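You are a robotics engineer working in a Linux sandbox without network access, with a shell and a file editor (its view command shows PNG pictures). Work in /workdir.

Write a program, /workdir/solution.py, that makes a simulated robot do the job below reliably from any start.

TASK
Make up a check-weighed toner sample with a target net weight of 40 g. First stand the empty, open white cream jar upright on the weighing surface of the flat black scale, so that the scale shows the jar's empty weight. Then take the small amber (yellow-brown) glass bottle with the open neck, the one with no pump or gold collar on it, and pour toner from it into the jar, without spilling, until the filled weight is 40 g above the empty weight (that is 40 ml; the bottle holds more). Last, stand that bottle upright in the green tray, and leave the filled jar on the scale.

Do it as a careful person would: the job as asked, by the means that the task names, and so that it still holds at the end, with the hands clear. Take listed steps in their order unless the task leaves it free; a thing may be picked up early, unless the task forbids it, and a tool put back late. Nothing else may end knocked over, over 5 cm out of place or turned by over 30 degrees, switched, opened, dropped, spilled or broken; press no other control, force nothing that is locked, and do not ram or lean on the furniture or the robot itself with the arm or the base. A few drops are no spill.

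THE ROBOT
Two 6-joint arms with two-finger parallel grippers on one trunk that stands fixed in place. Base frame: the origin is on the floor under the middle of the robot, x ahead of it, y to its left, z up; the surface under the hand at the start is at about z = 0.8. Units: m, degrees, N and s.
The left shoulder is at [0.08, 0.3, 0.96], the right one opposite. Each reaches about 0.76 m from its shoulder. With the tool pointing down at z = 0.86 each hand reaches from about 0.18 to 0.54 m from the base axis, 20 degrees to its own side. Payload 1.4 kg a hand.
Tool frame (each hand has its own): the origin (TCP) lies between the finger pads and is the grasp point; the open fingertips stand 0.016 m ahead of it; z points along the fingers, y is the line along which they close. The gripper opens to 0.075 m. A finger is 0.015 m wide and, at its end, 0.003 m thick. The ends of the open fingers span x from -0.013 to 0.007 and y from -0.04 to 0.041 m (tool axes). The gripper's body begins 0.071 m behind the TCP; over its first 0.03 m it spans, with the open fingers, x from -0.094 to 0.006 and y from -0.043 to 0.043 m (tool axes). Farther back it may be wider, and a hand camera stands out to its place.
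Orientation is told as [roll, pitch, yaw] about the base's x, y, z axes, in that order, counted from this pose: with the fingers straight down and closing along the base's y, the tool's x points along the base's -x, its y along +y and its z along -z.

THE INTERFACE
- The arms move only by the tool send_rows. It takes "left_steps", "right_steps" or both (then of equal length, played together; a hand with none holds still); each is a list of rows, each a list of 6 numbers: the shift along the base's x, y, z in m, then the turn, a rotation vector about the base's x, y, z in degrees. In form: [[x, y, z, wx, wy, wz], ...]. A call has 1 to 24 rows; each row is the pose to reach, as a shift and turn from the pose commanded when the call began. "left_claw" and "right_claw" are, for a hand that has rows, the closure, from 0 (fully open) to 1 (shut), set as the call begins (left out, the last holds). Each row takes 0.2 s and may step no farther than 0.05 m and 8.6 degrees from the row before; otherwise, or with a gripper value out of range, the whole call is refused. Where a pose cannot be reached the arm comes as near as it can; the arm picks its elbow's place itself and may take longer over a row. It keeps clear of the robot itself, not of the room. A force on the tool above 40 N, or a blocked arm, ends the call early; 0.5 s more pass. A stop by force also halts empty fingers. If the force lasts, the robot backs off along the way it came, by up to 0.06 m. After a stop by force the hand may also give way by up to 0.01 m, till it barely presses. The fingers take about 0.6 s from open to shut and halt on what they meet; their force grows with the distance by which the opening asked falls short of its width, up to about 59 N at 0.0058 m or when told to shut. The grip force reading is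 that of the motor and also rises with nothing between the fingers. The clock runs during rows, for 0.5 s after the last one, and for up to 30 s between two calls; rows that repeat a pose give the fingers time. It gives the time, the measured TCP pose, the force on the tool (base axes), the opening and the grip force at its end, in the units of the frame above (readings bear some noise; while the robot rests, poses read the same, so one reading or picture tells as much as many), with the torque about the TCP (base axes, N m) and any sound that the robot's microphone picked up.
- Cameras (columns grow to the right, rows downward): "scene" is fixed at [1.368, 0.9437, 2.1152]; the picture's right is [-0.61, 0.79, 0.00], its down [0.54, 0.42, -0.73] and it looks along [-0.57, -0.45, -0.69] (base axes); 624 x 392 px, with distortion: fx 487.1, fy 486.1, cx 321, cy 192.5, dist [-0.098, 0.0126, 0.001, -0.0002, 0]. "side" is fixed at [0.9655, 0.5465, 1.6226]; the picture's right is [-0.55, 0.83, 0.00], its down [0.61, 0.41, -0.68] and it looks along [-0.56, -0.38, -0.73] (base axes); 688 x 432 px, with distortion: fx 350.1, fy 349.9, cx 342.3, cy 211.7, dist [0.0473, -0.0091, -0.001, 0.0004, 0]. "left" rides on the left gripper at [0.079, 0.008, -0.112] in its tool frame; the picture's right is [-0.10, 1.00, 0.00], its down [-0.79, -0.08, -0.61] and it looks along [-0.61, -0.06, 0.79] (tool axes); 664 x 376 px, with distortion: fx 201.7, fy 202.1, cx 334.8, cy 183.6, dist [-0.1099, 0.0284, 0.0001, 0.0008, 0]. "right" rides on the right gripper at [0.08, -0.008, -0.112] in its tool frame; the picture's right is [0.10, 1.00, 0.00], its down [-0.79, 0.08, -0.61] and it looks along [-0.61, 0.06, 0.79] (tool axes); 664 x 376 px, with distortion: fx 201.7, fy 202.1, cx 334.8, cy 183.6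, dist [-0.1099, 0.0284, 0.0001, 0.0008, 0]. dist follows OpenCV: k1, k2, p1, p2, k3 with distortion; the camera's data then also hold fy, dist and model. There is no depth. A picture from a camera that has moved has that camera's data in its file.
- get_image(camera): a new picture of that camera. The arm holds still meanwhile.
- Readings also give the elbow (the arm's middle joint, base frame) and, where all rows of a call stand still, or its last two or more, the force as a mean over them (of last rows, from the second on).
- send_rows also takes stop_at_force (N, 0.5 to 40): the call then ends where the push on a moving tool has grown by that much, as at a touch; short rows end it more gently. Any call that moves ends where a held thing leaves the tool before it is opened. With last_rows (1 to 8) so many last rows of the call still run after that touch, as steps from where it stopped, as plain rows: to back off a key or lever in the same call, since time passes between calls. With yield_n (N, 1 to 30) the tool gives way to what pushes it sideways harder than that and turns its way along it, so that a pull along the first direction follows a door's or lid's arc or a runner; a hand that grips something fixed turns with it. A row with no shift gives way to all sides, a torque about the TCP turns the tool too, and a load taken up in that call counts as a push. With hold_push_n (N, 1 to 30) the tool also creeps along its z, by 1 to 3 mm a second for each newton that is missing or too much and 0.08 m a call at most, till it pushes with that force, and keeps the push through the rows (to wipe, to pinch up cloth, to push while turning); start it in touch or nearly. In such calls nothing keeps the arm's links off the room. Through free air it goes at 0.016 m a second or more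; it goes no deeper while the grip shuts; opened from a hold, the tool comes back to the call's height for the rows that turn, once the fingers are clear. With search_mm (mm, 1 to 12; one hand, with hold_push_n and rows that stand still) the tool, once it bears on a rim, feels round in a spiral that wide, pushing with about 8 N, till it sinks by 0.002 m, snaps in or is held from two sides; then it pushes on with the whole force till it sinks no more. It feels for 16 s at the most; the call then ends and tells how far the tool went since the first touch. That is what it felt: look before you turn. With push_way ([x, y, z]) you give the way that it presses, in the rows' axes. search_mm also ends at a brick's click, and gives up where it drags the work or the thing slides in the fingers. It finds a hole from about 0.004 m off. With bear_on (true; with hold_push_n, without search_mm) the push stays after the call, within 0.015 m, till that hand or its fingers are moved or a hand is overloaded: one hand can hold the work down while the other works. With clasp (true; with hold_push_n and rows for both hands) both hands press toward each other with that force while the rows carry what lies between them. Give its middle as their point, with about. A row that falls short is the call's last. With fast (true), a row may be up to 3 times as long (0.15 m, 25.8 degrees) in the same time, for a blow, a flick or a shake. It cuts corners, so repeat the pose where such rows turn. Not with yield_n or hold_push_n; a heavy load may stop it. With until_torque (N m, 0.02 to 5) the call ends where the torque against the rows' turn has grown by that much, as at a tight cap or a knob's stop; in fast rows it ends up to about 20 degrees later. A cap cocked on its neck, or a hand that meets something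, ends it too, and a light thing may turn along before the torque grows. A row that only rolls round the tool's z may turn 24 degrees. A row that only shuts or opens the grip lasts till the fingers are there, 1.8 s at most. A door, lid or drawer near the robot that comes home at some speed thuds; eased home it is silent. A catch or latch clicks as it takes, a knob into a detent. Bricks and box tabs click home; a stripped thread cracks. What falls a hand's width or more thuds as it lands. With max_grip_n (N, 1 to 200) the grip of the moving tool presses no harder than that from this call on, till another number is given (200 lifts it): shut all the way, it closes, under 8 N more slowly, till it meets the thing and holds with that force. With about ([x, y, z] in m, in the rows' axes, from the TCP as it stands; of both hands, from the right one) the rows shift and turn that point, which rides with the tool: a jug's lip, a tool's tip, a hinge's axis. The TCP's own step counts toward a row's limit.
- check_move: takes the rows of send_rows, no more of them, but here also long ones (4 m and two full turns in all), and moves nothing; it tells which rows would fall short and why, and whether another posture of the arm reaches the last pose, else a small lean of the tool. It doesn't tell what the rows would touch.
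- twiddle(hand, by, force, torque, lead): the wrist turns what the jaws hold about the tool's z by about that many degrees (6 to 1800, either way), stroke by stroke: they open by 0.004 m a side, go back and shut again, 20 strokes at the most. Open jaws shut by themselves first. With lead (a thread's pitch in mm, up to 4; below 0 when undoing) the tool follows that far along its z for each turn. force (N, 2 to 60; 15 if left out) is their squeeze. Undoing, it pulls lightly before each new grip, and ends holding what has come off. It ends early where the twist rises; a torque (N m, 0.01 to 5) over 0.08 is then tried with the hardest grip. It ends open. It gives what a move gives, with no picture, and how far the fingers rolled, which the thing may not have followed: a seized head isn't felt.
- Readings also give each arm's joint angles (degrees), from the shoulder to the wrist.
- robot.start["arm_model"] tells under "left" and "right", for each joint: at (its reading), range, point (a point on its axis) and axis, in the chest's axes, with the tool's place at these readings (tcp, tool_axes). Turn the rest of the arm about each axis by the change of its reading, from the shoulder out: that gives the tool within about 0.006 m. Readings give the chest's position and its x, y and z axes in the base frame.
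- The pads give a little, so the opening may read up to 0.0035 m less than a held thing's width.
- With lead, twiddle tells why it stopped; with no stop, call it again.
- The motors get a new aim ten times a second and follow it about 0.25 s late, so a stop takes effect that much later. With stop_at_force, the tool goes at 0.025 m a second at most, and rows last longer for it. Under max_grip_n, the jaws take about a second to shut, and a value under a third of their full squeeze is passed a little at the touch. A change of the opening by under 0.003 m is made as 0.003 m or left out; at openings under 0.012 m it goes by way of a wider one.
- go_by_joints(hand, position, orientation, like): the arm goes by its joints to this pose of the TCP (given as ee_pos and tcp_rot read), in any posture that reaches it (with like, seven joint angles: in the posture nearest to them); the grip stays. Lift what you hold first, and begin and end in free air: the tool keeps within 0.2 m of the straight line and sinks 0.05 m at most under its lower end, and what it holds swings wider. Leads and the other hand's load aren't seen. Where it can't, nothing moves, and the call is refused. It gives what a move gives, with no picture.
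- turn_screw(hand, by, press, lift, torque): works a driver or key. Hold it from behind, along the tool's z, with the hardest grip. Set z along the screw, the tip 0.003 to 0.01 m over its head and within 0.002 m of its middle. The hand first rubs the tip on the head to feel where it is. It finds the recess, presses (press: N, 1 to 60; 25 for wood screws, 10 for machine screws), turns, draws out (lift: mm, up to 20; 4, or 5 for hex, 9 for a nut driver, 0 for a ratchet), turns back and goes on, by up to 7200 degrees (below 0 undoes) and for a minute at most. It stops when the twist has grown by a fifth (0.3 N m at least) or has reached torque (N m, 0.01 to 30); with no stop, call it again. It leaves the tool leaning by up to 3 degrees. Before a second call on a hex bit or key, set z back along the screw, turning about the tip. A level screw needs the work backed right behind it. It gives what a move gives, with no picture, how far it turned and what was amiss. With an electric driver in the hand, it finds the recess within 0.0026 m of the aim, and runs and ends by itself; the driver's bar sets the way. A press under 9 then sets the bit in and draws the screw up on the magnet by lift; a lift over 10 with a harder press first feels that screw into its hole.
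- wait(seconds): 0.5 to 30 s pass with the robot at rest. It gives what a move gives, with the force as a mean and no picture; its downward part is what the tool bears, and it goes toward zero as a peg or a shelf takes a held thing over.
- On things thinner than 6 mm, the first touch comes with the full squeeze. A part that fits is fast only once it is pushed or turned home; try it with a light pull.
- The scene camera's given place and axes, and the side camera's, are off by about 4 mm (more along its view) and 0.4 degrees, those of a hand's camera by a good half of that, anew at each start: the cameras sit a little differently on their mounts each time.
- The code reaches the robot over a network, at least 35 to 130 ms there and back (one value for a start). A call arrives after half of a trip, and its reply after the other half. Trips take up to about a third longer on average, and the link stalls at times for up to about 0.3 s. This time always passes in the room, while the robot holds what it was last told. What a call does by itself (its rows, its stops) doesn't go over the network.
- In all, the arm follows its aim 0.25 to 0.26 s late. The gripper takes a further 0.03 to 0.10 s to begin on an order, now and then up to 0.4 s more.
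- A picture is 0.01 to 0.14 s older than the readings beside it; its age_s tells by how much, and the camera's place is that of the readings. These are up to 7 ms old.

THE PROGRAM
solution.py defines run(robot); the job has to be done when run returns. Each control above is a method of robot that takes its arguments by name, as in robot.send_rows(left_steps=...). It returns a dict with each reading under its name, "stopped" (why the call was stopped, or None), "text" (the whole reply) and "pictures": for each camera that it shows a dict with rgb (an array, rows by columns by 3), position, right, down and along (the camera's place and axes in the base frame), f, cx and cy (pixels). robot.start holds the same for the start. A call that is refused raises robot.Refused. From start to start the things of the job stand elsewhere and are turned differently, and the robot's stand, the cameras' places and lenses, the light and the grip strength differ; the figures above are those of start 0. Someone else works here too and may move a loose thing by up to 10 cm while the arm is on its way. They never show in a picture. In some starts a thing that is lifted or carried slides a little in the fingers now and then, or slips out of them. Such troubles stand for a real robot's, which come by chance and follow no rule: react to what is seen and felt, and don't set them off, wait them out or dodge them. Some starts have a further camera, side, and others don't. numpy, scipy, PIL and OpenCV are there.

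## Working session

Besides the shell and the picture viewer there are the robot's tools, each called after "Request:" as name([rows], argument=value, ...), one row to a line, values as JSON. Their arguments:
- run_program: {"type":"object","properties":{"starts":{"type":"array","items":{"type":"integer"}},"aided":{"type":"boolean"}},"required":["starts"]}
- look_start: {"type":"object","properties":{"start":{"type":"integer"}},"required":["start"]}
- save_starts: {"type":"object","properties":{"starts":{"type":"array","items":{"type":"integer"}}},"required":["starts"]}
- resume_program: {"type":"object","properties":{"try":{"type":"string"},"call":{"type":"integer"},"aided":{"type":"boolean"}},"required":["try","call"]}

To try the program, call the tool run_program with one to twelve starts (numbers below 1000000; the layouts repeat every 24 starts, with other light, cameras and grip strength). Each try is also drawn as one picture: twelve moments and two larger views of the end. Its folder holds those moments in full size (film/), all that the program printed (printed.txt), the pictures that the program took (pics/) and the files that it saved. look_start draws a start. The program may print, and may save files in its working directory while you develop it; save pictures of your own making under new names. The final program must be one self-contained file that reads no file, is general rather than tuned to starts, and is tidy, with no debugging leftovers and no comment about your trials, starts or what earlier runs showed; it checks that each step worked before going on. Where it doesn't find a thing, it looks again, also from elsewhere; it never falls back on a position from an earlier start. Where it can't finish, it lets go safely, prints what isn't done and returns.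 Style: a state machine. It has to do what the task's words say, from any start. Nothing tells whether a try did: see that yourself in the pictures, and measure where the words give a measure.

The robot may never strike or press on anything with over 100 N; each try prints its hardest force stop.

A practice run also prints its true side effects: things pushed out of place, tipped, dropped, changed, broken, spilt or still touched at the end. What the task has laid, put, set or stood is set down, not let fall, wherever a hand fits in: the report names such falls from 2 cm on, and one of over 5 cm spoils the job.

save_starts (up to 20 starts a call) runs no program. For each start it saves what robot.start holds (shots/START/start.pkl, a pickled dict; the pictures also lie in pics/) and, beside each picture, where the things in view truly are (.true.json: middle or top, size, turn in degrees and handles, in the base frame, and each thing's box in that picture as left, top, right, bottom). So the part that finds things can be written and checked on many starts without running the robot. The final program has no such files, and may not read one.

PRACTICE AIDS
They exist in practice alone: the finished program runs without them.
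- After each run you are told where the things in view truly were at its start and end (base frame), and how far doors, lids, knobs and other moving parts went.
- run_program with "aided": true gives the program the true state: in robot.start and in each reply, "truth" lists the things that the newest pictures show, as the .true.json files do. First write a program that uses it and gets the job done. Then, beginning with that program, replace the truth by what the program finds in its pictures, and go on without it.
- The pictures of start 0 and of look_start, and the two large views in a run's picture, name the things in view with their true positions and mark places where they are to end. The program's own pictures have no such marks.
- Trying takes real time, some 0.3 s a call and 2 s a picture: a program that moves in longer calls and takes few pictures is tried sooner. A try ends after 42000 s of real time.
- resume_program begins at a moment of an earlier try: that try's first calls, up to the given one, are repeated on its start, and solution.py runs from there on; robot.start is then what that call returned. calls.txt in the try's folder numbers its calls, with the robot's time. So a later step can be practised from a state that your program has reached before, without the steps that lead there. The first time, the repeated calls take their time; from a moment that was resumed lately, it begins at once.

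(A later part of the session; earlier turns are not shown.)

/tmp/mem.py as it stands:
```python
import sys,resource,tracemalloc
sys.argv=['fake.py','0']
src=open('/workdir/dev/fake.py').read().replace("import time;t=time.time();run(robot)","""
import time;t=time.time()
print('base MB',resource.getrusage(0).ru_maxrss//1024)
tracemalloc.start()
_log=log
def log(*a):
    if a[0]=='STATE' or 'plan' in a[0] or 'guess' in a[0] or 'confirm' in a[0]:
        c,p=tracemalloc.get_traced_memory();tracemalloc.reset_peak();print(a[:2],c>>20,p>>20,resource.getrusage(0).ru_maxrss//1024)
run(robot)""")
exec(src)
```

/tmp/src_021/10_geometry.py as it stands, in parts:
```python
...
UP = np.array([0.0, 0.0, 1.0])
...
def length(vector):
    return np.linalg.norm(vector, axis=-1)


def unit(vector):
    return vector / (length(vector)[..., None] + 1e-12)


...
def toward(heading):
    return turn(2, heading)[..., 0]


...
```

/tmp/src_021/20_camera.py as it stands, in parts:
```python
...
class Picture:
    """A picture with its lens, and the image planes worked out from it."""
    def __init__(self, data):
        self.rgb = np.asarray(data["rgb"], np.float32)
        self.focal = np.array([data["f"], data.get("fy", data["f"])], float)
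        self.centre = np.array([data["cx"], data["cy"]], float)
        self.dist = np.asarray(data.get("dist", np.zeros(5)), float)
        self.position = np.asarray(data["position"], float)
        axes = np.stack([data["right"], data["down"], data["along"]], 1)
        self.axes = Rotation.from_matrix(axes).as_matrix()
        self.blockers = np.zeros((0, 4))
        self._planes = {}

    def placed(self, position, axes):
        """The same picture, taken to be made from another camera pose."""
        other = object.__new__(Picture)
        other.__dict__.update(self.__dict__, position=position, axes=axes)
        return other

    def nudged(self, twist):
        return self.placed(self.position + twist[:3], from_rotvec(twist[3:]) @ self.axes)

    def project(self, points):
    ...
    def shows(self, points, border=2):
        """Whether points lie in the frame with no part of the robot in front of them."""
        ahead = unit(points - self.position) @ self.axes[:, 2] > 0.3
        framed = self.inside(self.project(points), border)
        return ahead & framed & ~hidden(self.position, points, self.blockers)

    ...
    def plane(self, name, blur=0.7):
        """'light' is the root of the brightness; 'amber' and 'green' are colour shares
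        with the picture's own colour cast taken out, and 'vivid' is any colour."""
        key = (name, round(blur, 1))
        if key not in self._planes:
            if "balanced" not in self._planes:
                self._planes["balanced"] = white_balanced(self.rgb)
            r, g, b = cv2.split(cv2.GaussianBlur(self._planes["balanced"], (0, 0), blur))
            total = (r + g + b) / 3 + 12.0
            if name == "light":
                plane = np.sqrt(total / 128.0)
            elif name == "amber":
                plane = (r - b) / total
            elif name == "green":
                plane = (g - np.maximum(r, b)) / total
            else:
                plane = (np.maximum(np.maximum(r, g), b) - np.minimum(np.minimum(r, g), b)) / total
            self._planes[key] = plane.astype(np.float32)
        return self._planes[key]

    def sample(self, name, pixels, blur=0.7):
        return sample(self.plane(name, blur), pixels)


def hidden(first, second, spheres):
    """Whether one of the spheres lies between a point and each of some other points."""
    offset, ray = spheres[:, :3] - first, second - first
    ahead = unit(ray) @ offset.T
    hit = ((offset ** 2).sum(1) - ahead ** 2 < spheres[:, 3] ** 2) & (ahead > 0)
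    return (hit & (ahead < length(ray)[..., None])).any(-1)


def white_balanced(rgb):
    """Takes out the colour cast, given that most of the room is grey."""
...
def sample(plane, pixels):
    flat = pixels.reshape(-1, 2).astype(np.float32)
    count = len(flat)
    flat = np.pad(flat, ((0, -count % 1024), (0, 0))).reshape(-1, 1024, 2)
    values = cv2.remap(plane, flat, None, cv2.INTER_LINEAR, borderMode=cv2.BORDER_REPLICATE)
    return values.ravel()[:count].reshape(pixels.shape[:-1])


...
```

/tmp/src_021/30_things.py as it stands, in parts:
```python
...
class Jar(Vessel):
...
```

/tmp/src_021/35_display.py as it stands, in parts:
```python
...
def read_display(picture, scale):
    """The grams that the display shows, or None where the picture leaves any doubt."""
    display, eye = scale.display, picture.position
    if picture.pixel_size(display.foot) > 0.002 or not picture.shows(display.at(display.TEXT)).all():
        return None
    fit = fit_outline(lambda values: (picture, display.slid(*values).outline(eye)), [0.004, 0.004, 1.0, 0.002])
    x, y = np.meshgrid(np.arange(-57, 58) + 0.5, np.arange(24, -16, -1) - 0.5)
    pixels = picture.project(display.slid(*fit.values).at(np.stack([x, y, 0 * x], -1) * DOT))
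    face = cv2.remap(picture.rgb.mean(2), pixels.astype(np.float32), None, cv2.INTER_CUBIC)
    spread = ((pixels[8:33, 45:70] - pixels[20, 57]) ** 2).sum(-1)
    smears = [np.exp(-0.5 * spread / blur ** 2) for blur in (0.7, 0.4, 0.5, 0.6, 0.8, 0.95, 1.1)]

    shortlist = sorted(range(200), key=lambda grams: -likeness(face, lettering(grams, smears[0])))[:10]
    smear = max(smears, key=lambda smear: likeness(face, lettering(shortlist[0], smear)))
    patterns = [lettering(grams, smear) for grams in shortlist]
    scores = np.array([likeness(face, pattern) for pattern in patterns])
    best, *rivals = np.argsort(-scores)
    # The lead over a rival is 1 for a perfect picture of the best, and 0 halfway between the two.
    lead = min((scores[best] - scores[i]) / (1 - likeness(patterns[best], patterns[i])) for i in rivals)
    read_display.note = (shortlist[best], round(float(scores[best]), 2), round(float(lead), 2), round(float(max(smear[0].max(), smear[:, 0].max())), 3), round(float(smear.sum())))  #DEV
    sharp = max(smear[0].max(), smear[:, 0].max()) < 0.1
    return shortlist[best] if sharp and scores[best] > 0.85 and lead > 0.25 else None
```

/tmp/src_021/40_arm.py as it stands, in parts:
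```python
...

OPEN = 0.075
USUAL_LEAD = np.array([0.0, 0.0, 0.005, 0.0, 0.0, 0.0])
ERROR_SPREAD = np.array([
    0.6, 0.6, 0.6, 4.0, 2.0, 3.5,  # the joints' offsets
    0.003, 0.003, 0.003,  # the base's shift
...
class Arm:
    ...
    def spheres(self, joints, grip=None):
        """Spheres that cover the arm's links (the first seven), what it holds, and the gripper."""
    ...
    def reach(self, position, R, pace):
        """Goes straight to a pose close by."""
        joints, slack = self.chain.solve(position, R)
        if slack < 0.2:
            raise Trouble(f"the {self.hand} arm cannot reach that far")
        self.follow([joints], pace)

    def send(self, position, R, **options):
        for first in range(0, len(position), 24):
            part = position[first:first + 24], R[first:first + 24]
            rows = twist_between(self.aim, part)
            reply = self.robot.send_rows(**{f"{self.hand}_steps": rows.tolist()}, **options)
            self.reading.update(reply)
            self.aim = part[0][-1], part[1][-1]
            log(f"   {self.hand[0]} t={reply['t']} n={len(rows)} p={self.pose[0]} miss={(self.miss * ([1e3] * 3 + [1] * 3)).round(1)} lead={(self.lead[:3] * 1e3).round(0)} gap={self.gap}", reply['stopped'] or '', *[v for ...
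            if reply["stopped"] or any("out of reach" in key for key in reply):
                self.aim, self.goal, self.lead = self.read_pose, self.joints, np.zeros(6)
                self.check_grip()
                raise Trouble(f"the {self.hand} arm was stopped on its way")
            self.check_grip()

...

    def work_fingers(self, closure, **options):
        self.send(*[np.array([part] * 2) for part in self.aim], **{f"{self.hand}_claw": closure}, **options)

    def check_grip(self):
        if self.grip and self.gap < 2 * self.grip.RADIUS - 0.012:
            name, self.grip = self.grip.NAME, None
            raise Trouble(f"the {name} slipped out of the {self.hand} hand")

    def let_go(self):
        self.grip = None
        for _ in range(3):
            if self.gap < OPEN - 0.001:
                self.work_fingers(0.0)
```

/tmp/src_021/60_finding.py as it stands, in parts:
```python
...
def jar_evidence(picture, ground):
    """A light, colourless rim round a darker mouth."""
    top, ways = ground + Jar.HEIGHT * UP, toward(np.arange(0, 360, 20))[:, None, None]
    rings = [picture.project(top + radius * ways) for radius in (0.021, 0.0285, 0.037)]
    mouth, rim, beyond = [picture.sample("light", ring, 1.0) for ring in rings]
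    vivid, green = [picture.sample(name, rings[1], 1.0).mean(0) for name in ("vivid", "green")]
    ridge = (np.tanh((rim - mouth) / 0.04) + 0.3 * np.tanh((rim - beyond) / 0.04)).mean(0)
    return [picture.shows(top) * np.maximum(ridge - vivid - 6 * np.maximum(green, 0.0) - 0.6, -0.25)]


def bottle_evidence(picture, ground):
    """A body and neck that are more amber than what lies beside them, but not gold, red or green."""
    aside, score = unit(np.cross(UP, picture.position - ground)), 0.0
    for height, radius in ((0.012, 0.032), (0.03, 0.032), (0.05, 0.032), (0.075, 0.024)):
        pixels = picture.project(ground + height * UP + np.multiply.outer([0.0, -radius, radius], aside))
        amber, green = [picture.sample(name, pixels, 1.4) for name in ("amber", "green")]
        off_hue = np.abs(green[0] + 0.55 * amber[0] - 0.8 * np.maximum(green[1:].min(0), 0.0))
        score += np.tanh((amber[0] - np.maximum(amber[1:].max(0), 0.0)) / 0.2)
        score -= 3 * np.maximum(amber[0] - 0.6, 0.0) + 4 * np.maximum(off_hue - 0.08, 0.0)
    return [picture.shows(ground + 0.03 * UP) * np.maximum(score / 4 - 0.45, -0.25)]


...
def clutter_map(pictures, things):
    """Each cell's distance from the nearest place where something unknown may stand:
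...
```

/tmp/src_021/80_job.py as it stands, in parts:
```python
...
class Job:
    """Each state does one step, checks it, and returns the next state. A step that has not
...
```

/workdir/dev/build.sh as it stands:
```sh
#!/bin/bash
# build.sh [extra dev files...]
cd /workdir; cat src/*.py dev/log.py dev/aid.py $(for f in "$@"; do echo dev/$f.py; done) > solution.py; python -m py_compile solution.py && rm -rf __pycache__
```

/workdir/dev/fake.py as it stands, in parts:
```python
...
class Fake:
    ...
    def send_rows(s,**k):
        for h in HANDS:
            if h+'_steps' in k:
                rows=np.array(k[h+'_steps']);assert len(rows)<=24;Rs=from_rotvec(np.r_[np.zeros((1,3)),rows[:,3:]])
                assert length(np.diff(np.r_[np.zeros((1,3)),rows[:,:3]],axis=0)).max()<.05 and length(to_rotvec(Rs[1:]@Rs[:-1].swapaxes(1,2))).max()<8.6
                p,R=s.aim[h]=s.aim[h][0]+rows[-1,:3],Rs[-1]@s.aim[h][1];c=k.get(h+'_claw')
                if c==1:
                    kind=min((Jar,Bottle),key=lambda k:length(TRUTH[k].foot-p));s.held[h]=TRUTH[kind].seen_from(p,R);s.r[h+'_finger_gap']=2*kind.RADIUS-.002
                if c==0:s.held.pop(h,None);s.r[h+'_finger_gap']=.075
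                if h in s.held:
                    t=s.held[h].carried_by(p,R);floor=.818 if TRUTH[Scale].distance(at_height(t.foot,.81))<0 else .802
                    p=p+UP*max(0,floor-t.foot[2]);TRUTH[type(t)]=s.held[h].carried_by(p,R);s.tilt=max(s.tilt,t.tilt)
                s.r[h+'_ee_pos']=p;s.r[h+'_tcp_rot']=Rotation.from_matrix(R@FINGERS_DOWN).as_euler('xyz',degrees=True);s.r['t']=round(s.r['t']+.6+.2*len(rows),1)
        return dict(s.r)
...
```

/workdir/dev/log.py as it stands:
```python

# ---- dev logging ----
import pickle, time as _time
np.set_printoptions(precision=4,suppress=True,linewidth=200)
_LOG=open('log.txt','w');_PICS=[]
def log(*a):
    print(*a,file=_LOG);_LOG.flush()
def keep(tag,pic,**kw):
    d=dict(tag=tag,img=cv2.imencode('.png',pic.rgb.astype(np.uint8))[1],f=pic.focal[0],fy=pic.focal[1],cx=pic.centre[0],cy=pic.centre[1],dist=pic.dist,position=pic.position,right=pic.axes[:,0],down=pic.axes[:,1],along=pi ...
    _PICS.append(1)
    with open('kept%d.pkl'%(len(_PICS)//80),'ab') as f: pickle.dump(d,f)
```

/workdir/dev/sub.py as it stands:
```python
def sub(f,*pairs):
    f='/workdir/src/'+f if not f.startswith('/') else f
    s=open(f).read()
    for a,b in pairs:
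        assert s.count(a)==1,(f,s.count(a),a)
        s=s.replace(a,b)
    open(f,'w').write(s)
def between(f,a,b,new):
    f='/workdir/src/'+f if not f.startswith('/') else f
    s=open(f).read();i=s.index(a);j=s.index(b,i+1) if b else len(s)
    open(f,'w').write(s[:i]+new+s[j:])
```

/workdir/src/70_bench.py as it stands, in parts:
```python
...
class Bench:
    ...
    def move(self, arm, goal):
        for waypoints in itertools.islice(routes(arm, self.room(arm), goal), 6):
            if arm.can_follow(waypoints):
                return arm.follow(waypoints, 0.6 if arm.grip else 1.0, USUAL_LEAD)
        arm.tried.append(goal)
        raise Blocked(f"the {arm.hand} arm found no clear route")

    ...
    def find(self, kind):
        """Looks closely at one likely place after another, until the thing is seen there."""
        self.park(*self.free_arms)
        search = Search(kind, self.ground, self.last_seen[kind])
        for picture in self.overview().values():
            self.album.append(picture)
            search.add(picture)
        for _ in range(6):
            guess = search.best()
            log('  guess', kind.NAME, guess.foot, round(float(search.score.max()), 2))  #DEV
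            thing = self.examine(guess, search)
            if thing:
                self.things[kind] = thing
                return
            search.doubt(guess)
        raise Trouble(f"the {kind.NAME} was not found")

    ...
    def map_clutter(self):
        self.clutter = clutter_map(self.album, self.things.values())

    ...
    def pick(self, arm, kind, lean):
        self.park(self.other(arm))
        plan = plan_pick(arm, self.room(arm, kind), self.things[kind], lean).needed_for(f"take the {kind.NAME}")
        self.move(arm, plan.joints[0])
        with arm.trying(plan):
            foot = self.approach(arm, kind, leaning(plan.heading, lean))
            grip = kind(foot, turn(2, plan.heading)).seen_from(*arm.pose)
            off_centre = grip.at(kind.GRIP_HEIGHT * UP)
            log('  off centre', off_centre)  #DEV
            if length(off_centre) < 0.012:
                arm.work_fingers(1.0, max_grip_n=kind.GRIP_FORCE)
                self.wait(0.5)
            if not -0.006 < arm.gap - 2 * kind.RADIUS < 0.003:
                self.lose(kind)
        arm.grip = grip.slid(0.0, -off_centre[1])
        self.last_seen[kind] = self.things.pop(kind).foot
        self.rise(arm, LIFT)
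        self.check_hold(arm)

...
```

```bash
cd /workdir/dev && cat dry.py && cat > /tmp/e3.py <<'EOF'
from sub import *
sub('20_camera.py',
('''        self.rgb = np.asarray(data["rgb"], np.float32)
''','''        self.rgb = np.asarray(data["rgb"], np.uint8)
'''),
('''    offset, ray = spheres[:, :3] - first, second - first
    ahead = unit(ray) @ offset.T
    hit = ((offset ** 2).sum(1) - ahead ** 2 < spheres[:, 3] ** 2) & (ahead > 0)
    return (hit & (ahead < length(ray)[..., None])).any(-1)
''','''    way, reach = unit(second - first), length(second - first)
    hit = np.zeros(reach.shape, bool)
    for batch in np.array_split(spheres, 1 + reach.size // 3000):
        offset = batch[:, :3] - first
        ahead = way @ offset.T
        close = (offset ** 2).sum(1) - ahead ** 2 < batch[:, 3] ** 2
        hit |= (close & (ahead > 0) & (ahead < reach[..., None])).any(-1)
    return hit
'''),
('white_balanced(self.rgb)','white_balanced(np.float32(self.rgb))'),
('''    def nudged(self, twist):
''','''    def packed(self):
        """The same picture without its planes, which take much memory."""
        other = self.placed(self.position, self.axes)
        other._planes = {}
        return other

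    def nudged(self, twist):
'''))
sub('35_display.py',('picture.rgb.mean(2)','picture.rgb.mean(2, np.float32)'))
between('60_finding.py','''    top, ways = ground + Jar.HEIGHT * UP''','''

def bottle_evidence''','''    top, ways, ridge, green = ground + Jar.HEIGHT * UP, toward(np.arange(0, 360, 20)), 0.0, 0.0
    for way in ways:
        pixels = np.array([picture.project(top + radius * way) for radius in (0.021, 0.0285, 0.037)])
        mouth, rim, beyond = picture.sample("light", pixels, 1.0)
        ridge += np.tanh((rim - mouth) / 0.04) + 0.3 * np.tanh((rim - beyond) / 0.04)
        ridge -= picture.sample("vivid", pixels[1], 1.0)
        green += picture.sample("green", pixels[1], 1.0)
    return [picture.shows(top) * np.maximum((ridge - 6 * np.maximum(green, 0.0)) / len(ways) - 0.6, -0.25)]
''')
sub('70_bench.py',
('''            self.album.append(picture)
            search.add''','''            self.album.append(picture.packed())
            search.add'''),
('''                self.album.append(picture)
''','''                self.album.append(picture.packed())
'''),
('clutter_map(self.album,','clutter_map(map(Picture.packed, self.album),'),
('0.6 if arm.grip else 1.0','0.4 if arm.grip else 1.0'),
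('arm.work_fingers(1.0, max_grip_n=kind.GRIP_FORCE)','arm.work_fingers(2 * kind.RADIUS - SQUEEZE, max_grip_n=kind.GRIP_FORCE)'),
('''            if not -0.006 < arm.gap - 2 * kind.RADIUS < 0.003:
''','''            if not arm.feels(kind):
'''))
sub('40_arm.py',
('''OPEN = 0.075
''','''OPEN = 0.075
# The fingers are asked to close only this much past a vessel's width: they would flick one that slips.
SQUEEZE = 0.009
'''),
('''    def work_fingers(self, closure, **options):
        self.send(*[np.array([part] * 2) for part in self.aim], **{f"{self.hand}_claw": closure}, **options)
''','''    def work_fingers(self, gap, **options):
        self.send(*[np.array([part] * 2) for part in self.aim], **{f"{self.hand}_claw": 1 - gap / OPEN}, **options)

    def feels(self, vessel):
        """Whether the fingers are kept apart by just a vessel's width."""
        return -0.0062 < self.gap - 2 * vessel.RADIUS < 0.003
'''),
('if self.grip and self.gap < 2 * self.grip.RADIUS - 0.012:','if self.grip and self.gap < 2 * self.grip.RADIUS and not self.feels(self.grip):'),
('self.work_fingers(0.0)','self.work_fingers(OPEN)'),
('''gap={self.gap}"''','''F={reply[self.hand + '_gripper_force']} gap={self.gap}"'''))
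sub('../dev/fake.py',("if c==1:","if c:"))
EOF
PYTHONPATH=. python /tmp/e3.py && ./build.sh && python /tmp/mem.py | tr '\n' ';' | sed "s/[(),']//g; s/  */ /g"; sed -n '/^def jar_evidence/,/^def bottle_ev/p' ../src/60_finding.py
```

```text
_approach=Bench.approach
def approach(s,arm,kind,R):
    f=_approach(s,arm,kind,R)
    if kind is Bottle:raise Enough
    return f
Bench.approach=approach
base MB 88;STATE clear_view 0 0 89; plan rise 0 2 92; plan rise 0 12 102;STATE find_scale 0 12 102; guess scale 20 59 164; plan view 21 31 164;STATE calibrate 0 23 164; plan view 1 11 164; plan view 1 12 164; plan view 1 12 164; plan view 1 12 164; plan view 1 13 164; plan view 1 13 164; plan view 1 11 164; plan view 1 13 164; plan view 1 13 164; plan view 1 13 164; plan view 1 13 164; plan view 1 13 164;STATE find_things 0 25 164; guess tray 20 59 169; plan view 22 33 169; plan view 25 61 169; guess bottle 7 37 169; plan view 9 21 169; plan view 14 39 169; guess jar 9 29 169; plan view 10 22 169; plan view 16 30 169;STATE pick_jar 0 26 169; plan take the jar 0 5 169; plan rise 0 3 169;STATE place_jar 0 0 169; plan put 0 8 169; plan rise 0 6 169;STATE weigh_empty 0 0 169; plan view 2 13 169;The empty jar weighs 40 g.;STATE pick_bottle 0 40 169; plan take the bottle 0 30 169; plan rise 0 39 169;STATE pour 0 0 169; plan pour [260. 0. 10. 0.] 3 30 169; plan beside 3 5 169; plan view 4 36 169; plan beside 3 6 169;STATE place_bottle 0 9 169; plan put 1 16 169; plan rise 1 57 193;STATE check_result 0 1 193; plan view 2 13 193;Done: the jar on the scale holds 41 g and the bottle stands in the tray.;0 sim 249.7 cpu 16;def jar_evidence(picture, ground):
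    """A light, colourless rim round a darker mouth."""
    top, ways, ridge, green = ground + Jar.HEIGHT * UP, toward(np.arange(0, 360, 20)), 0.0, 0.0
    for way in ways:
        pixels = np.array([picture.project(top + radius * way) for radius in (0.021, 0.0285, 0.037)])
        mouth, rim, beyond = picture.sample("light", pixels, 1.0)
        ridge += np.tanh((rim - mouth) / 0.04) + 0.3 * np.tanh((rim - beyond) / 0.04)
        ridge -= picture.sample("vivid", pixels[1], 1.0)
        green += picture.sample("green", pixels[1], 1.0)
    return [picture.shows(top) * np.maximum((ridge - 6 * np.maximum(green, 0.0)) / len(ways) - 0.6, -0.25)]


def bottle_evidence(picture, ground):
```

```bash
cd /workdir/dev && cat > dry2.py <<'EOF'
def watch(s,*a):raise Enough
Job.watch=watch
EOF
./build.sh dry2
```

```text
(no output)
```

Request:
run_program(starts=[109,119,59,24,70,51,110,116], aided=true)

```text
start 109: the program ran to its end; ended at 246 s after 180 calls; force stops 0; side effects: used bottle tipped; used bottle is still touched; picture: runs/023_start109/film.png
truly, at the start (base frame, m): cream jar middle [0.351, -0.227, 0.828], turned 142.0 degrees; check scale pan top [0.43, 0.034, 0.818], turned -85.0 degrees; perfume bottle middle [0.336, 0.263, 0.844], turned -121.0 degrees; green pass tray top [0.696, 0.096, 0.804], turned 32.0 degrees; bottle collar middle [0.633, -0.243, 0.892], turned -114.0 degrees; crimped bottle middle [0.633, -0.243, 0.851], turned -114.0 degrees; perfume bottle middle [0.641, -0.388, 0.848], turned 78.0 degrees; wiping cloth middle [0.649, 0.346, 0.801], its own corners [[0.685, 0.45, 0.801], [0.684, 0.449, 0.803], [0.699, 0.252, 0.803], [0.702, 0.251, 0.801]], 54% lying open; check scale middle [0.412, 0.033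, 0.809], turned -85.0 degrees; check scale tare button middle [0.331, -0.03, 0.819], slid to -0.0 (shut 0.0, open 0.002); bottle collar middle [0.621, -0.114, 0.892], turned -167.0 degrees; crimped bottle middle [0.621, -0.114, 0.851], turned -167.0 degrees; collar tray middle [0.662, -0.175, 0.817], turned -85.0 degrees; bottle collar middle [0.697, -0.172, 0.892], turned -9.0 degrees; crimped bottle middle [0.697, -0.172, 0.851], turned -9.0 degrees; perfume bottle middle [0.653, -0.507, 0.848], turned 58.0 degrees
truly, at the end (base frame, m): cream jar middle [0.437, 0.04, 0.846], turned 171.0 degrees; check scale pan top [0.43, 0.034, 0.818], turned -85.0 degrees; perfume bottle middle [0.418, 0.073, 0.908], turned 124.0 degrees; green pass tray top [0.696, 0.096, 0.804], turned 32.0 degrees; check scale middle [0.412, 0.033, 0.809], turned -85.0 degrees; check scale tare button middle [0.331, -0.03, 0.819], slid to -0.0 (shut 0.0, open 0.002); bottle collar middle [0.621, -0.114, 0.892], turned -167.0 degrees; crimped bottle middle [0.621, -0.114, 0.851], turned -167.0 degrees; pass tray middle [0.696, 0.096, 0.817], turned 32.0 degrees; collar tray middle [0.662, -0.175, 0.817], turned -85.0 degrees; wiping cloth middle [0.649, 0.346, 0.801], its own corners [[0.685, 0.45, 0.801], [0.684, 0.449, 0.803], [0.699, 0.252, 0.803], [0.702, 0.251, 0.801]], 54% lying open; bottle collar middle [0.697, -0.172, 0.892], turned -9.0 degrees; crimped bottle middle [0.697, -0.172, 0.851], turned -9.0 degrees; bottle collar middle [0.633, -0.243, 0.892], turned -114.0 degrees; crimped bottle middle [0.633, -0.243, 0.851], turned -114.0 degrees
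truly, parts that move: check scale tare button slides from 0 (shut) to 2 (open) mm: -0 at the start, -0 to -0 on the way, -0 at the end
The empty jar weighs 40 g.
dry end

start 119: the program ran to its end; ended at 272 s after 206 calls; force stops 0; side effects: used bottle tipped; used bottle is still touched; picture: runs/023_start119/film.png
truly, at the start (base frame, m): cream jar middle [0.419, -0.219, 0.828], turned -30.0 degrees; check scale pan top [0.457, 0.139, 0.818], turned -86.0 degrees; perfume bottle middle [0.511, 0.385, 0.844], turned -113.0 degrees; green pass tray top [0.75, 0.207, 0.804], turned 93.0 degrees; check scale middle [0.439, 0.138, 0.809], turned -86.0 degrees; check scale tare button middle [0.357, 0.077, 0.819], slid to -0.0 (shut 0.0, open 0.002); perfume bottle middle [0.658, -0.288, 0.848], turned 76.0 degrees; perfume bottle middle [0.666, -0.408, 0.848], turned 57.0 degrees; bottle collar middle [0.653, -0.143, 0.892], turned -116.0 degrees; crimped bottle middle [0.653, -0.143, 0.851], turned -116.0 degrees; bottle tray middle [0.702, -0.346, 0.817], turned -86.0 degrees; wiping cloth middle [0.684, 0.445, 0.801], its own corners [[0.723, 0.548, 0.801], [0.721, 0.548, 0.803], [0.732, 0.35, 0.803], [0.734, 0.349, 0.801]], 54% lying open; perfume bottle middle [0.738, -0.283, 0.848], turned -179.0 degrees; perfume bottle middle [0.746, -0.403, 0.848], turned 120.0 degrees; jar lid middle [0.666, -0.558, 0.851], turned 65.0 degrees; pass tray middle [0.75, 0.207, 0.817], turned 93.0 degrees
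truly, at the end (base frame, m): cream jar middle [0.464, 0.143, 0.846], turned -14.0 degrees; perfume bottle middle [0.464, 0.184, 0.92], turned 139.0 degrees; green pass tray top [0.75, 0.207, 0.804], turned 93.0 degrees; check scale middle [0.439, 0.138, 0.809], turned -86.0 degrees; check scale tare button middle [0.357, 0.077, 0.819], slid to -0.0 (shut 0.0, open 0.002); bottle collar middle [0.645, -0.014, 0.892], turned -168.0 degrees; crimped bottle middle [0.645, -0.014, 0.851], turned -168.0 degrees; pass tray middle [0.75, 0.207, 0.817], turned 93.0 degrees; wiping cloth middle [0.684, 0.445, 0.801], its own corners [[0.723, 0.548, 0.801], [0.721, 0.548, 0.803], [0.732, 0.35, 0.803], [0.734, 0.349, 0.801]], 54% lying open; collar tray middle [0.684, -0.076, 0.817], turned -86.0 degrees; bottle collar middle [0.719, -0.074, 0.892], turned -10.0 degrees; crimped bottle middle [0.719, -0.074, 0.851], turned -10.0 degrees; bottle collar middle [0.653, -0.143, 0.892], turned -116.0 degrees; crimped bottle middle [0.653, -0.143, 0.851], turned -116.0 degrees; jar lid middle [0.666, -0.558, 0.851], turned 65.0 degrees; cream jar middle [0.666, -0.558, 0.828], turned 65.0 degrees
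truly, parts that move: check scale tare button slides from 0 (shut) to 2 (open) mm: -0 at the start, -0 to -0 on the way, -0 at the end
pick_jar: the jar is not seen where it was
The empty jar weighs 40 g.
pick_bottle: the bottle is not seen where it was
dry end

start 59: the program ran to its end; ended at 240 s after 185 calls; force stops 0; side effects: used bottle tipped; used bottle is still touched; picture: runs/023_start59/film.png
truly, at the start (base frame, m): cream jar middle [0.341, -0.276, 0.828], turned 67.0 degrees; check scale pan top [0.423, -0.016, 0.818], turned -87.0 degrees; perfume bottle middle [0.469, 0.303, 0.844], turned 12.0 degrees; green pass tray top [0.701, -0.001, 0.804], turned -3.0 degrees; bottle collar middle [0.614, -0.303, 0.892], turned -117.0 degrees; crimped bottle middle [0.614, -0.303, 0.851], turned -117.0 degrees; check scale tare button middle [0.322, -0.076, 0.819], slid to -0.0 (shut 0.0, open 0.002); bottle collar middle [0.608, -0.173, 0.892], turned -169.0 degrees; crimped bottle middle [0.608, -0.173, 0.851], turned -169.0 degrees; perfume bottle middle [0.616, -0.448, 0.848], turned 75.0 degrees; collar tray middle [0.646, -0.236, 0.817], turned -87.0 degrees; wiping cloth middle [0.657, 0.285, 0.801], its own corners [[0.698, 0.387, 0.801], [0.696, 0.387, 0.803], [0.703, 0.189, 0.803], [0.705, 0.188, 0.801]], 54% lying open; bottle collar middle [0.681, -0.234, 0.892], turned -11.0 degrees; check scale middle [0.405, -0.017, 0.809], turned -87.0 degrees; crimped bottle middle [0.681, -0.234, 0.851], turned -11.0 degrees; perfume bottle middle [0.696, -0.444, 0.848], turned -180.0 degrees
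truly, at the end (base frame, m): cream jar middle [0.43, -0.012, 0.846], turned 156.0 degrees; perfume bottle middle [0.435, 0.028, 0.922], turned -64.0 degrees; green pass tray top [0.701, -0.001, 0.804], turned -3.0 degrees; check scale middle [0.405, -0.017, 0.809], turned -87.0 degrees; check scale tare button middle [0.322, -0.076, 0.819], slid to -0.0 (shut 0.0, open 0.002); bottle collar middle [0.608, -0.173, 0.892], turned -169.0 degrees; crimped bottle middle [0.608, -0.173, 0.851], turned -169.0 degrees; pass tray middle [0.701, -0.001, 0.817], turned -3.0 degrees; wiping cloth middle [0.657, 0.285, 0.801], its own corners [[0.698, 0.387, 0.801], [0.696, 0.387, 0.803], [0.703, 0.189, 0.803], [0.705, 0.188, 0.801]], 54% lying open; collar tray middle [0.646, -0.236, 0.817], turned -87.0 degrees; bottle collar middle [0.681, -0.234, 0.892], turned -11.0 degrees; crimped bottle middle [0.681, -0.234, 0.851], turned -11.0 degrees; perfume bottle middle [0.616, -0.448, 0.848], turned 75.0 degrees; perfume bottle middle [0.622, -0.568, 0.848], turned 56.0 degrees; bottle collar middle [0.614, -0.303, 0.892], turned -117.0 degrees; crimped bottle middle [0.614, -0.303, 0.851], turned -117.0 degrees
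truly, parts that move: check scale tare button slides from 0 (shut) to 2 (open) mm: -0 at the start, -0 to -0 on the way, -0 at the end
pick_jar: the jar is not seen where it was
The empty jar weighs 40 g.
dry end

start 24: the program ran to its end; ended at 233 s after 187 calls; force stops 0; side effects: used bottle tipped; used bottle is still touched; picture: runs/023_start24/film.png
truly, at the start (base frame, m): cream jar middle [0.33, -0.179, 0.828], turned -165.0 degrees; check scale pan top [0.43, 0.145, 0.818], turned -95.0 degrees; perfume bottle middle [0.366, 0.388, 0.844], turned 100.0 degrees; green pass tray top [0.731, 0.15, 0.804], turned 70.0 degrees; check scale middle [0.412, 0.146, 0.809], turned -95.0 degrees; perfume bottle middle [0.559, -0.31, 0.848], turned 67.0 degrees; perfume bottle middle [0.547, -0.429, 0.848], turned 47.0 degrees; check scale tare button middle [0.321, 0.1, 0.819], slid to -0.0 (shut 0.0, open 0.002); bottle tray middle [0.593, -0.373, 0.817], turned -95.0 degrees; bottle collar middle [0.578, -0.166, 0.892], turned -125.0 degrees; crimped bottle middle [0.578, -0.166, 0.851], turned -125.0 degrees; perfume bottle middle [0.639, -0.317, 0.848], turned 172.0 degrees; perfume bottle middle [0.627, -0.437, 0.848], turned 110.0 degrees; jar lid middle [0.523, -0.577, 0.851], turned 55.0 degrees; collar tray middle [0.619, -0.104, 0.817], turned -95.0 degrees; cream jar middle [0.523, -0.577, 0.828], turned 55.0 degrees
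truly, at the end (base frame, m): cream jar middle [0.435, 0.139, 0.846], turned -130.0 degrees; check scale pan top [0.43, 0.145, 0.818], turned -95.0 degrees; perfume bottle middle [0.439, 0.178, 0.923], turned -16.0 degrees; green pass tray top [0.731, 0.15, 0.804], turned 70.0 degrees; check scale middle [0.412, 0.146, 0.809], turned -95.0 degrees; check scale tare button middle [0.321, 0.1, 0.819], slid to -0.0 (shut 0.0, open 0.002); bottle collar middle [0.59, -0.036, 0.892], turned -177.0 degrees; crimped bottle middle [0.59, -0.036, 0.851], turned -177.0 degrees; jar lid middle [0.523, -0.577, 0.851], turned 55.0 degrees; pass tray middle [0.731, 0.15, 0.817], turned 70.0 degrees; cream jar middle [0.523, -0.577, 0.828], turned 55.0 degrees; perfume bottle middle [0.547, -0.429, 0.848], turned 47.0 degrees; collar tray middle [0.619, -0.104, 0.817], turned -95.0 degrees; bottle collar middle [0.654, -0.108, 0.892], turned -19.0 degrees; wiping cloth middle [0.703, 0.41, 0.801], its own corners [[0.758, 0.505, 0.801], [0.757, 0.505, 0.803], [0.735, 0.309, 0.803], [0.737, 0.307, 0.801]], 54% lying open; crimped bottle middle [0.654, -0.108, 0.851], turned -19.0 degrees
truly, parts that move: check scale tare button slides from 0 (shut) to 2 (open) mm: -0 at the start, -0 to -0 on the way, -0 at the end; air rinser power switch turns from 0 (shut) to 90 (open) degrees: 90 at the start, 90 to 90 on the way, 90 at the end
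The empty jar weighs 40 g.
dry end

start 70: the program ran to its end; ended at 299 s after 253 calls; force stops 0; side effects: used bottle tipped; used bottle is still touched; picture: runs/023_start70/film.png
truly, at the start (base frame, m): cream jar middle [0.435, -0.253, 0.828], turned 136.0 degrees; check scale pan top [0.479, -0.008, 0.818], turned -94.0 degrees; perfume bottle middle [0.349, 0.286, 0.845], turned 167.0 degrees; green pass tray top [0.73, -0.04, 0.804], turned 176.0 degrees; bottle collar middle [0.636, -0.314, 0.892], turned -123.0 degrees; crimped bottle middle [0.636, -0.314, 0.851], turned -123.0 degrees; check scale tare button middle [0.371, -0.056, 0.819], slid to -0.0 (shut 0.0, open 0.002); bottle collar middle [0.644, -0.184, 0.892], turned -176.0 degrees; crimped bottle middle [0.644, -0.184, 0.851], turned -176.0 degrees; perfume bottle middle [0.621, -0.458, 0.848], turned 69.0 degrees; collar tray middle [0.675, -0.251, 0.817], turned -94.0 degrees; check scale middle [0.461, -0.007, 0.809], turned -94.0 degrees; bottle collar middle [0.71, -0.254, 0.892], turned -18.0 degrees; crimped bottle middle [0.71, -0.254, 0.851], turned -18.0 degrees; perfume bottle middle [0.701, -0.464, 0.848], turned 174.0 degrees; bottle tray middle [0.657, -0.521, 0.817], turned -94.0 degrees
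truly, at the end (base frame, m): cream jar middle [0.484, -0.006, 0.846], turned 169.0 degrees; perfume bottle middle [0.463, 0.027, 0.908], turned 46.0 degrees; green pass tray top [0.73, -0.04, 0.804], turned 176.0 degrees; check scale middle [0.461, -0.007, 0.809], turned -94.0 degrees; check scale tare button middle [0.371, -0.056, 0.819], slid to -0.0 (shut 0.0, open 0.002); bottle collar middle [0.644, -0.184, 0.892], turned -176.0 degrees; crimped bottle middle [0.644, -0.184, 0.851], turned -176.0 degrees; pass tray middle [0.73, -0.04, 0.817], turned 176.0 degrees; collar tray middle [0.675, -0.251, 0.817], turned -94.0 degrees; bottle collar middle [0.71, -0.254, 0.892], turned -18.0 degrees; wiping cloth middle [0.745, 0.265, 0.801], its own corners [[0.797, 0.362, 0.801], [0.796, 0.362, 0.803], [0.779, 0.165, 0.803], [0.782, 0.163, 0.801]], 54% lying open; crimped bottle middle [0.71, -0.254, 0.851], turned -18.0 degrees; bottle collar middle [0.636, -0.314, 0.892], turned -123.0 degrees; crimped bottle middle [0.636, -0.314, 0.851], turned -123.0 degrees
truly, parts that move: check scale tare button slides from 0 (shut) to 2 (open) mm: -0 at the start, -0 to -0 on the way, -0 at the end
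pick_jar: the jar has slid in the right hand
pick_jar: the jar slipped out of the right hand
place_jar: the jar has slid in the right hand
The empty jar weighs 40 g.
dry end

start 51: the program ran to its end; ended at 221 s after 176 calls; force stops 0; side effects: used bottle tipped; used bottle is still touched; picture: runs/023_start51/film.png
truly, at the start (base frame, m): cream jar middle [0.373, -0.13, 0.828], turned 21.0 degrees; check scale pan top [0.501, 0.095, 0.818], turned -92.0 degrees; perfume bottle middle [0.424, 0.402, 0.844], turned -110.0 degrees; green pass tray top [0.764, 0.112, 0.804], turned 6.0 degrees; check scale middle [0.483, 0.095, 0.809], turned -92.0 degrees; check scale tare button middle [0.395, 0.043, 0.819], slid to -0.0 (shut 0.0, open 0.002); perfume bottle middle [0.659, -0.351, 0.848], turned 71.0 degrees; bottle collar middle [0.669, -0.206, 0.892], turned -121.0 degrees; crimped bottle middle [0.669, -0.206, 0.851], turned -121.0 degrees; perfume bottle middle [0.655, -0.471, 0.848], turned 51.0 degrees; bottle tray middle [0.697, -0.412, 0.817], turned -92.0 degrees; perfume bottle middle [0.739, -0.353, 0.848], turned 176.0 degrees; collar tray middle [0.706, -0.142, 0.817], turned -92.0 degrees; bottle collar middle [0.673, -0.076, 0.892], turned -174.0 degrees; crimped bottle middle [0.673, -0.076, 0.851], turned -174.0 degrees; wiping cloth middle [0.757, 0.377, 0.801], its own corners [[0.805, 0.476, 0.801], [0.804, 0.475, 0.803], [0.795, 0.278, 0.803], [0.797, 0.276, 0.801]], 54% lying open
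truly, at the end (base frame, m): cream jar middle [0.51, 0.09, 0.846], turned 49.0 degrees; perfume bottle middle [0.519, 0.126, 0.918], turned 134.0 degrees; green pass tray top [0.764, 0.112, 0.804], turned 6.0 degrees; check scale middle [0.483, 0.095, 0.809], turned -92.0 degrees; check scale tare button middle [0.395, 0.043, 0.819], slid to -0.0 (shut 0.0, open 0.002); bottle collar middle [0.673, -0.076, 0.892], turned -174.0 degrees; pass tray middle [0.764, 0.112, 0.817], turned 6.0 degrees; crimped bottle middle [0.673, -0.076, 0.851], turned -174.0 degrees; collar tray middle [0.706, -0.142, 0.817], turned -92.0 degrees; bottle collar middle [0.741, -0.143, 0.892], turned -16.0 degrees; wiping cloth middle [0.757, 0.377, 0.801], its own corners [[0.805, 0.476, 0.801], [0.804, 0.475, 0.803], [0.795, 0.278, 0.803], [0.797, 0.276, 0.801]], 54% lying open; crimped bottle middle [0.741, -0.143, 0.851], turned -16.0 degrees; bottle collar middle [0.669, -0.206, 0.892], turned -121.0 degrees; crimped bottle middle [0.669, -0.206, 0.851], turned -121.0 degrees; jar lid middle [0.641, -0.62, 0.851], turned 59.0 degrees; perfume bottle middle [0.655, -0.471, 0.848], turned 51.0 degrees
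truly, parts that move: check scale tare button slides from 0 (shut) to 2 (open) mm: -0 at the start, -0 to -0 on the way, -0 at the end
The empty jar weighs 40 g.
dry end

start 110: the program ran to its end; ended at 382 s after 313 calls; force stops 0; side effects: used bottle tipped; used bottle is still touched; picture: runs/023_start110/film.png
truly, at the start (base frame, m): cream jar middle [0.481, -0.262, 0.828], turned 162.0 degrees; check scale pan top [0.506, 0.076, 0.818], turned -93.0 degrees; perfume bottle middle [0.577, 0.315, 0.844], turned 143.0 degrees; green pass tray top [0.725, 0.11, 0.804], turned 97.0 degrees; check scale middle [0.488, 0.077, 0.809], turned -93.0 degrees; perfume bottle middle [0.652, -0.374, 0.848], turned 69.0 degrees; bottle collar middle [0.666, -0.229, 0.892], turned -123.0 degrees; crimped bottle middle [0.666, -0.229, 0.851], turned -123.0 degrees; check scale tare button middle [0.399, 0.027, 0.819], slid to -0.0 (shut 0.0, open 0.002); perfume bottle middle [0.645, -0.493, 0.848], turned 50.0 degrees; bottle tray middle [0.689, -0.436, 0.817], turned -93.0 degrees; bottle collar middle [0.673, -0.099, 0.892], turned -175.0 degrees; collar tray middle [0.704, -0.166, 0.817], turned -93.0 degrees; crimped bottle middle [0.673, -0.099, 0.851], turned -175.0 degrees; perfume bottle middle [0.732, -0.378, 0.848], turned 174.0 degrees; bottle collar middle [0.739, -0.168, 0.892], turned -17.0 degrees
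truly, at the end (base frame, m): cream jar middle [0.515, 0.079, 0.846], turned 178.0 degrees; perfume bottle middle [0.529, 0.115, 0.92], turned 67.0 degrees; green pass tray top [0.725, 0.11, 0.804], turned 97.0 degrees; check scale middle [0.488, 0.077, 0.809], turned -93.0 degrees; check scale tare button middle [0.399, 0.027, 0.819], slid to -0.0 (shut 0.0, open 0.002); pass tray middle [0.725, 0.11, 0.817], turned 97.0 degrees; bottle collar middle [0.673, -0.099, 0.892], turned -175.0 degrees; crimped bottle middle [0.673, -0.099, 0.851], turned -175.0 degrees; wiping cloth middle [0.77, 0.351, 0.801], its own corners [[0.821, 0.448, 0.801], [0.82, 0.448, 0.803], [0.806, 0.251, 0.803], [0.808, 0.249, 0.801]], 54% lying open; collar tray middle [0.704, -0.166, 0.817], turned -93.0 degrees; bottle collar middle [0.739, -0.168, 0.892], turned -17.0 degrees; crimped bottle middle [0.739, -0.168, 0.851], turned -17.0 degrees; bottle collar middle [0.666, -0.229, 0.892], turned -123.0 degrees; crimped bottle middle [0.666, -0.229, 0.851], turned -123.0 degrees; jar lid middle [0.627, -0.643, 0.851], turned 57.0 degrees; perfume bottle middle [0.645, -0.493, 0.848], turned 50.0 degrees
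truly, parts that move: check scale tare button slides from 0 (shut) to 2 (open) mm: -0 at the start, -0 to -0 on the way, -0 at the end
pick_jar: the jar is not seen where it was
pick_jar: the jar is not seen where it was
pick_jar: the jar is not seen where it was
pick_jar: the jar is not seen where it was
pick_jar: the jar is not seen where it was
The empty jar weighs 40 g.
pick_bottle: the bottle is not seen where it was
dry end

start 116: the program ran to its end; ended at 227 s after 181 calls; force stops 0; side effects: used bottle tipped; used bottle is still touched; picture: runs/023_start116/film.png
truly, at the start (base frame, m): cream jar middle [0.35, -0.131, 0.828], turned -112.0 degrees; check scale pan top [0.404, 0.071, 0.818], turned -83.0 degrees; perfume bottle middle [0.332, 0.308, 0.844], turned 149.0 degrees; green pass tray top [0.68, 0.113, 0.804], turned 9.0 degrees; perfume bottle middle [0.625, -0.346, 0.848], turned 79.0 degrees; bottle collar middle [0.614, -0.201, 0.892], turned -113.0 degrees; check scale middle [0.386, 0.069, 0.809], turned -83.0 degrees; crimped bottle middle [0.614, -0.201, 0.851], turned -113.0 degrees; wiping cloth middle [0.616, 0.388, 0.801], its own corners [[0.65, 0.493, 0.801], [0.649, 0.492, 0.803], [0.669, 0.296, 0.803], [0.671, 0.294, 0.801]], 54% lying open; perfume bottle middle [0.639, -0.465, 0.848], turned 60.0 degrees; bottle tray middle [0.672, -0.401, 0.817], turned -83.0 degrees; bottle collar middle [0.599, -0.072, 0.892], turned -165.0 degrees; collar tray middle [0.641, -0.133, 0.817], turned -83.0 degrees; crimped bottle middle [0.599, -0.072, 0.851], turned -165.0 degrees; perfume bottle middle [0.705, -0.337, 0.848], turned -176.0 degrees; check scale tare button middle [0.307, 0.005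, 0.819], slid to -0.0 (shut 0.0, open 0.002)
truly, at the end (base frame, m): cream jar middle [0.411, 0.068, 0.846], turned -89.0 degrees; perfume bottle middle [0.391, 0.099, 0.907], turned 31.0 degrees; green pass tray top [0.68, 0.113, 0.804], turned 9.0 degrees; check scale middle [0.386, 0.069, 0.809], turned -83.0 degrees; check scale tare button middle [0.307, 0.005, 0.819], slid to -0.0 (shut 0.0, open 0.002); bottle collar middle [0.599, -0.072, 0.892], turned -165.0 degrees; crimped bottle middle [0.599, -0.072, 0.851], turned -165.0 degrees; pass tray middle [0.68, 0.113, 0.817], turned 9.0 degrees; collar tray middle [0.641, -0.133, 0.817], turned -83.0 degrees; bottle collar middle [0.676, -0.129, 0.892], turned -7.0 degrees; wiping cloth middle [0.616, 0.388, 0.801], its own corners [[0.65, 0.493, 0.801], [0.649, 0.492, 0.803], [0.669, 0.296, 0.803], [0.671, 0.294, 0.801]], 54% lying open; crimped bottle middle [0.676, -0.129, 0.851], turned -7.0 degrees; bottle collar middle [0.614, -0.201, 0.892], turned -113.0 degrees; crimped bottle middle [0.614, -0.201, 0.851], turned -113.0 degrees
truly, parts that move: check scale tare button slides from 0 (shut) to 2 (open) mm: -0 at the start, -0 to -0 on the way, -0 at the end
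The empty jar weighs 40 g.
dry end
```

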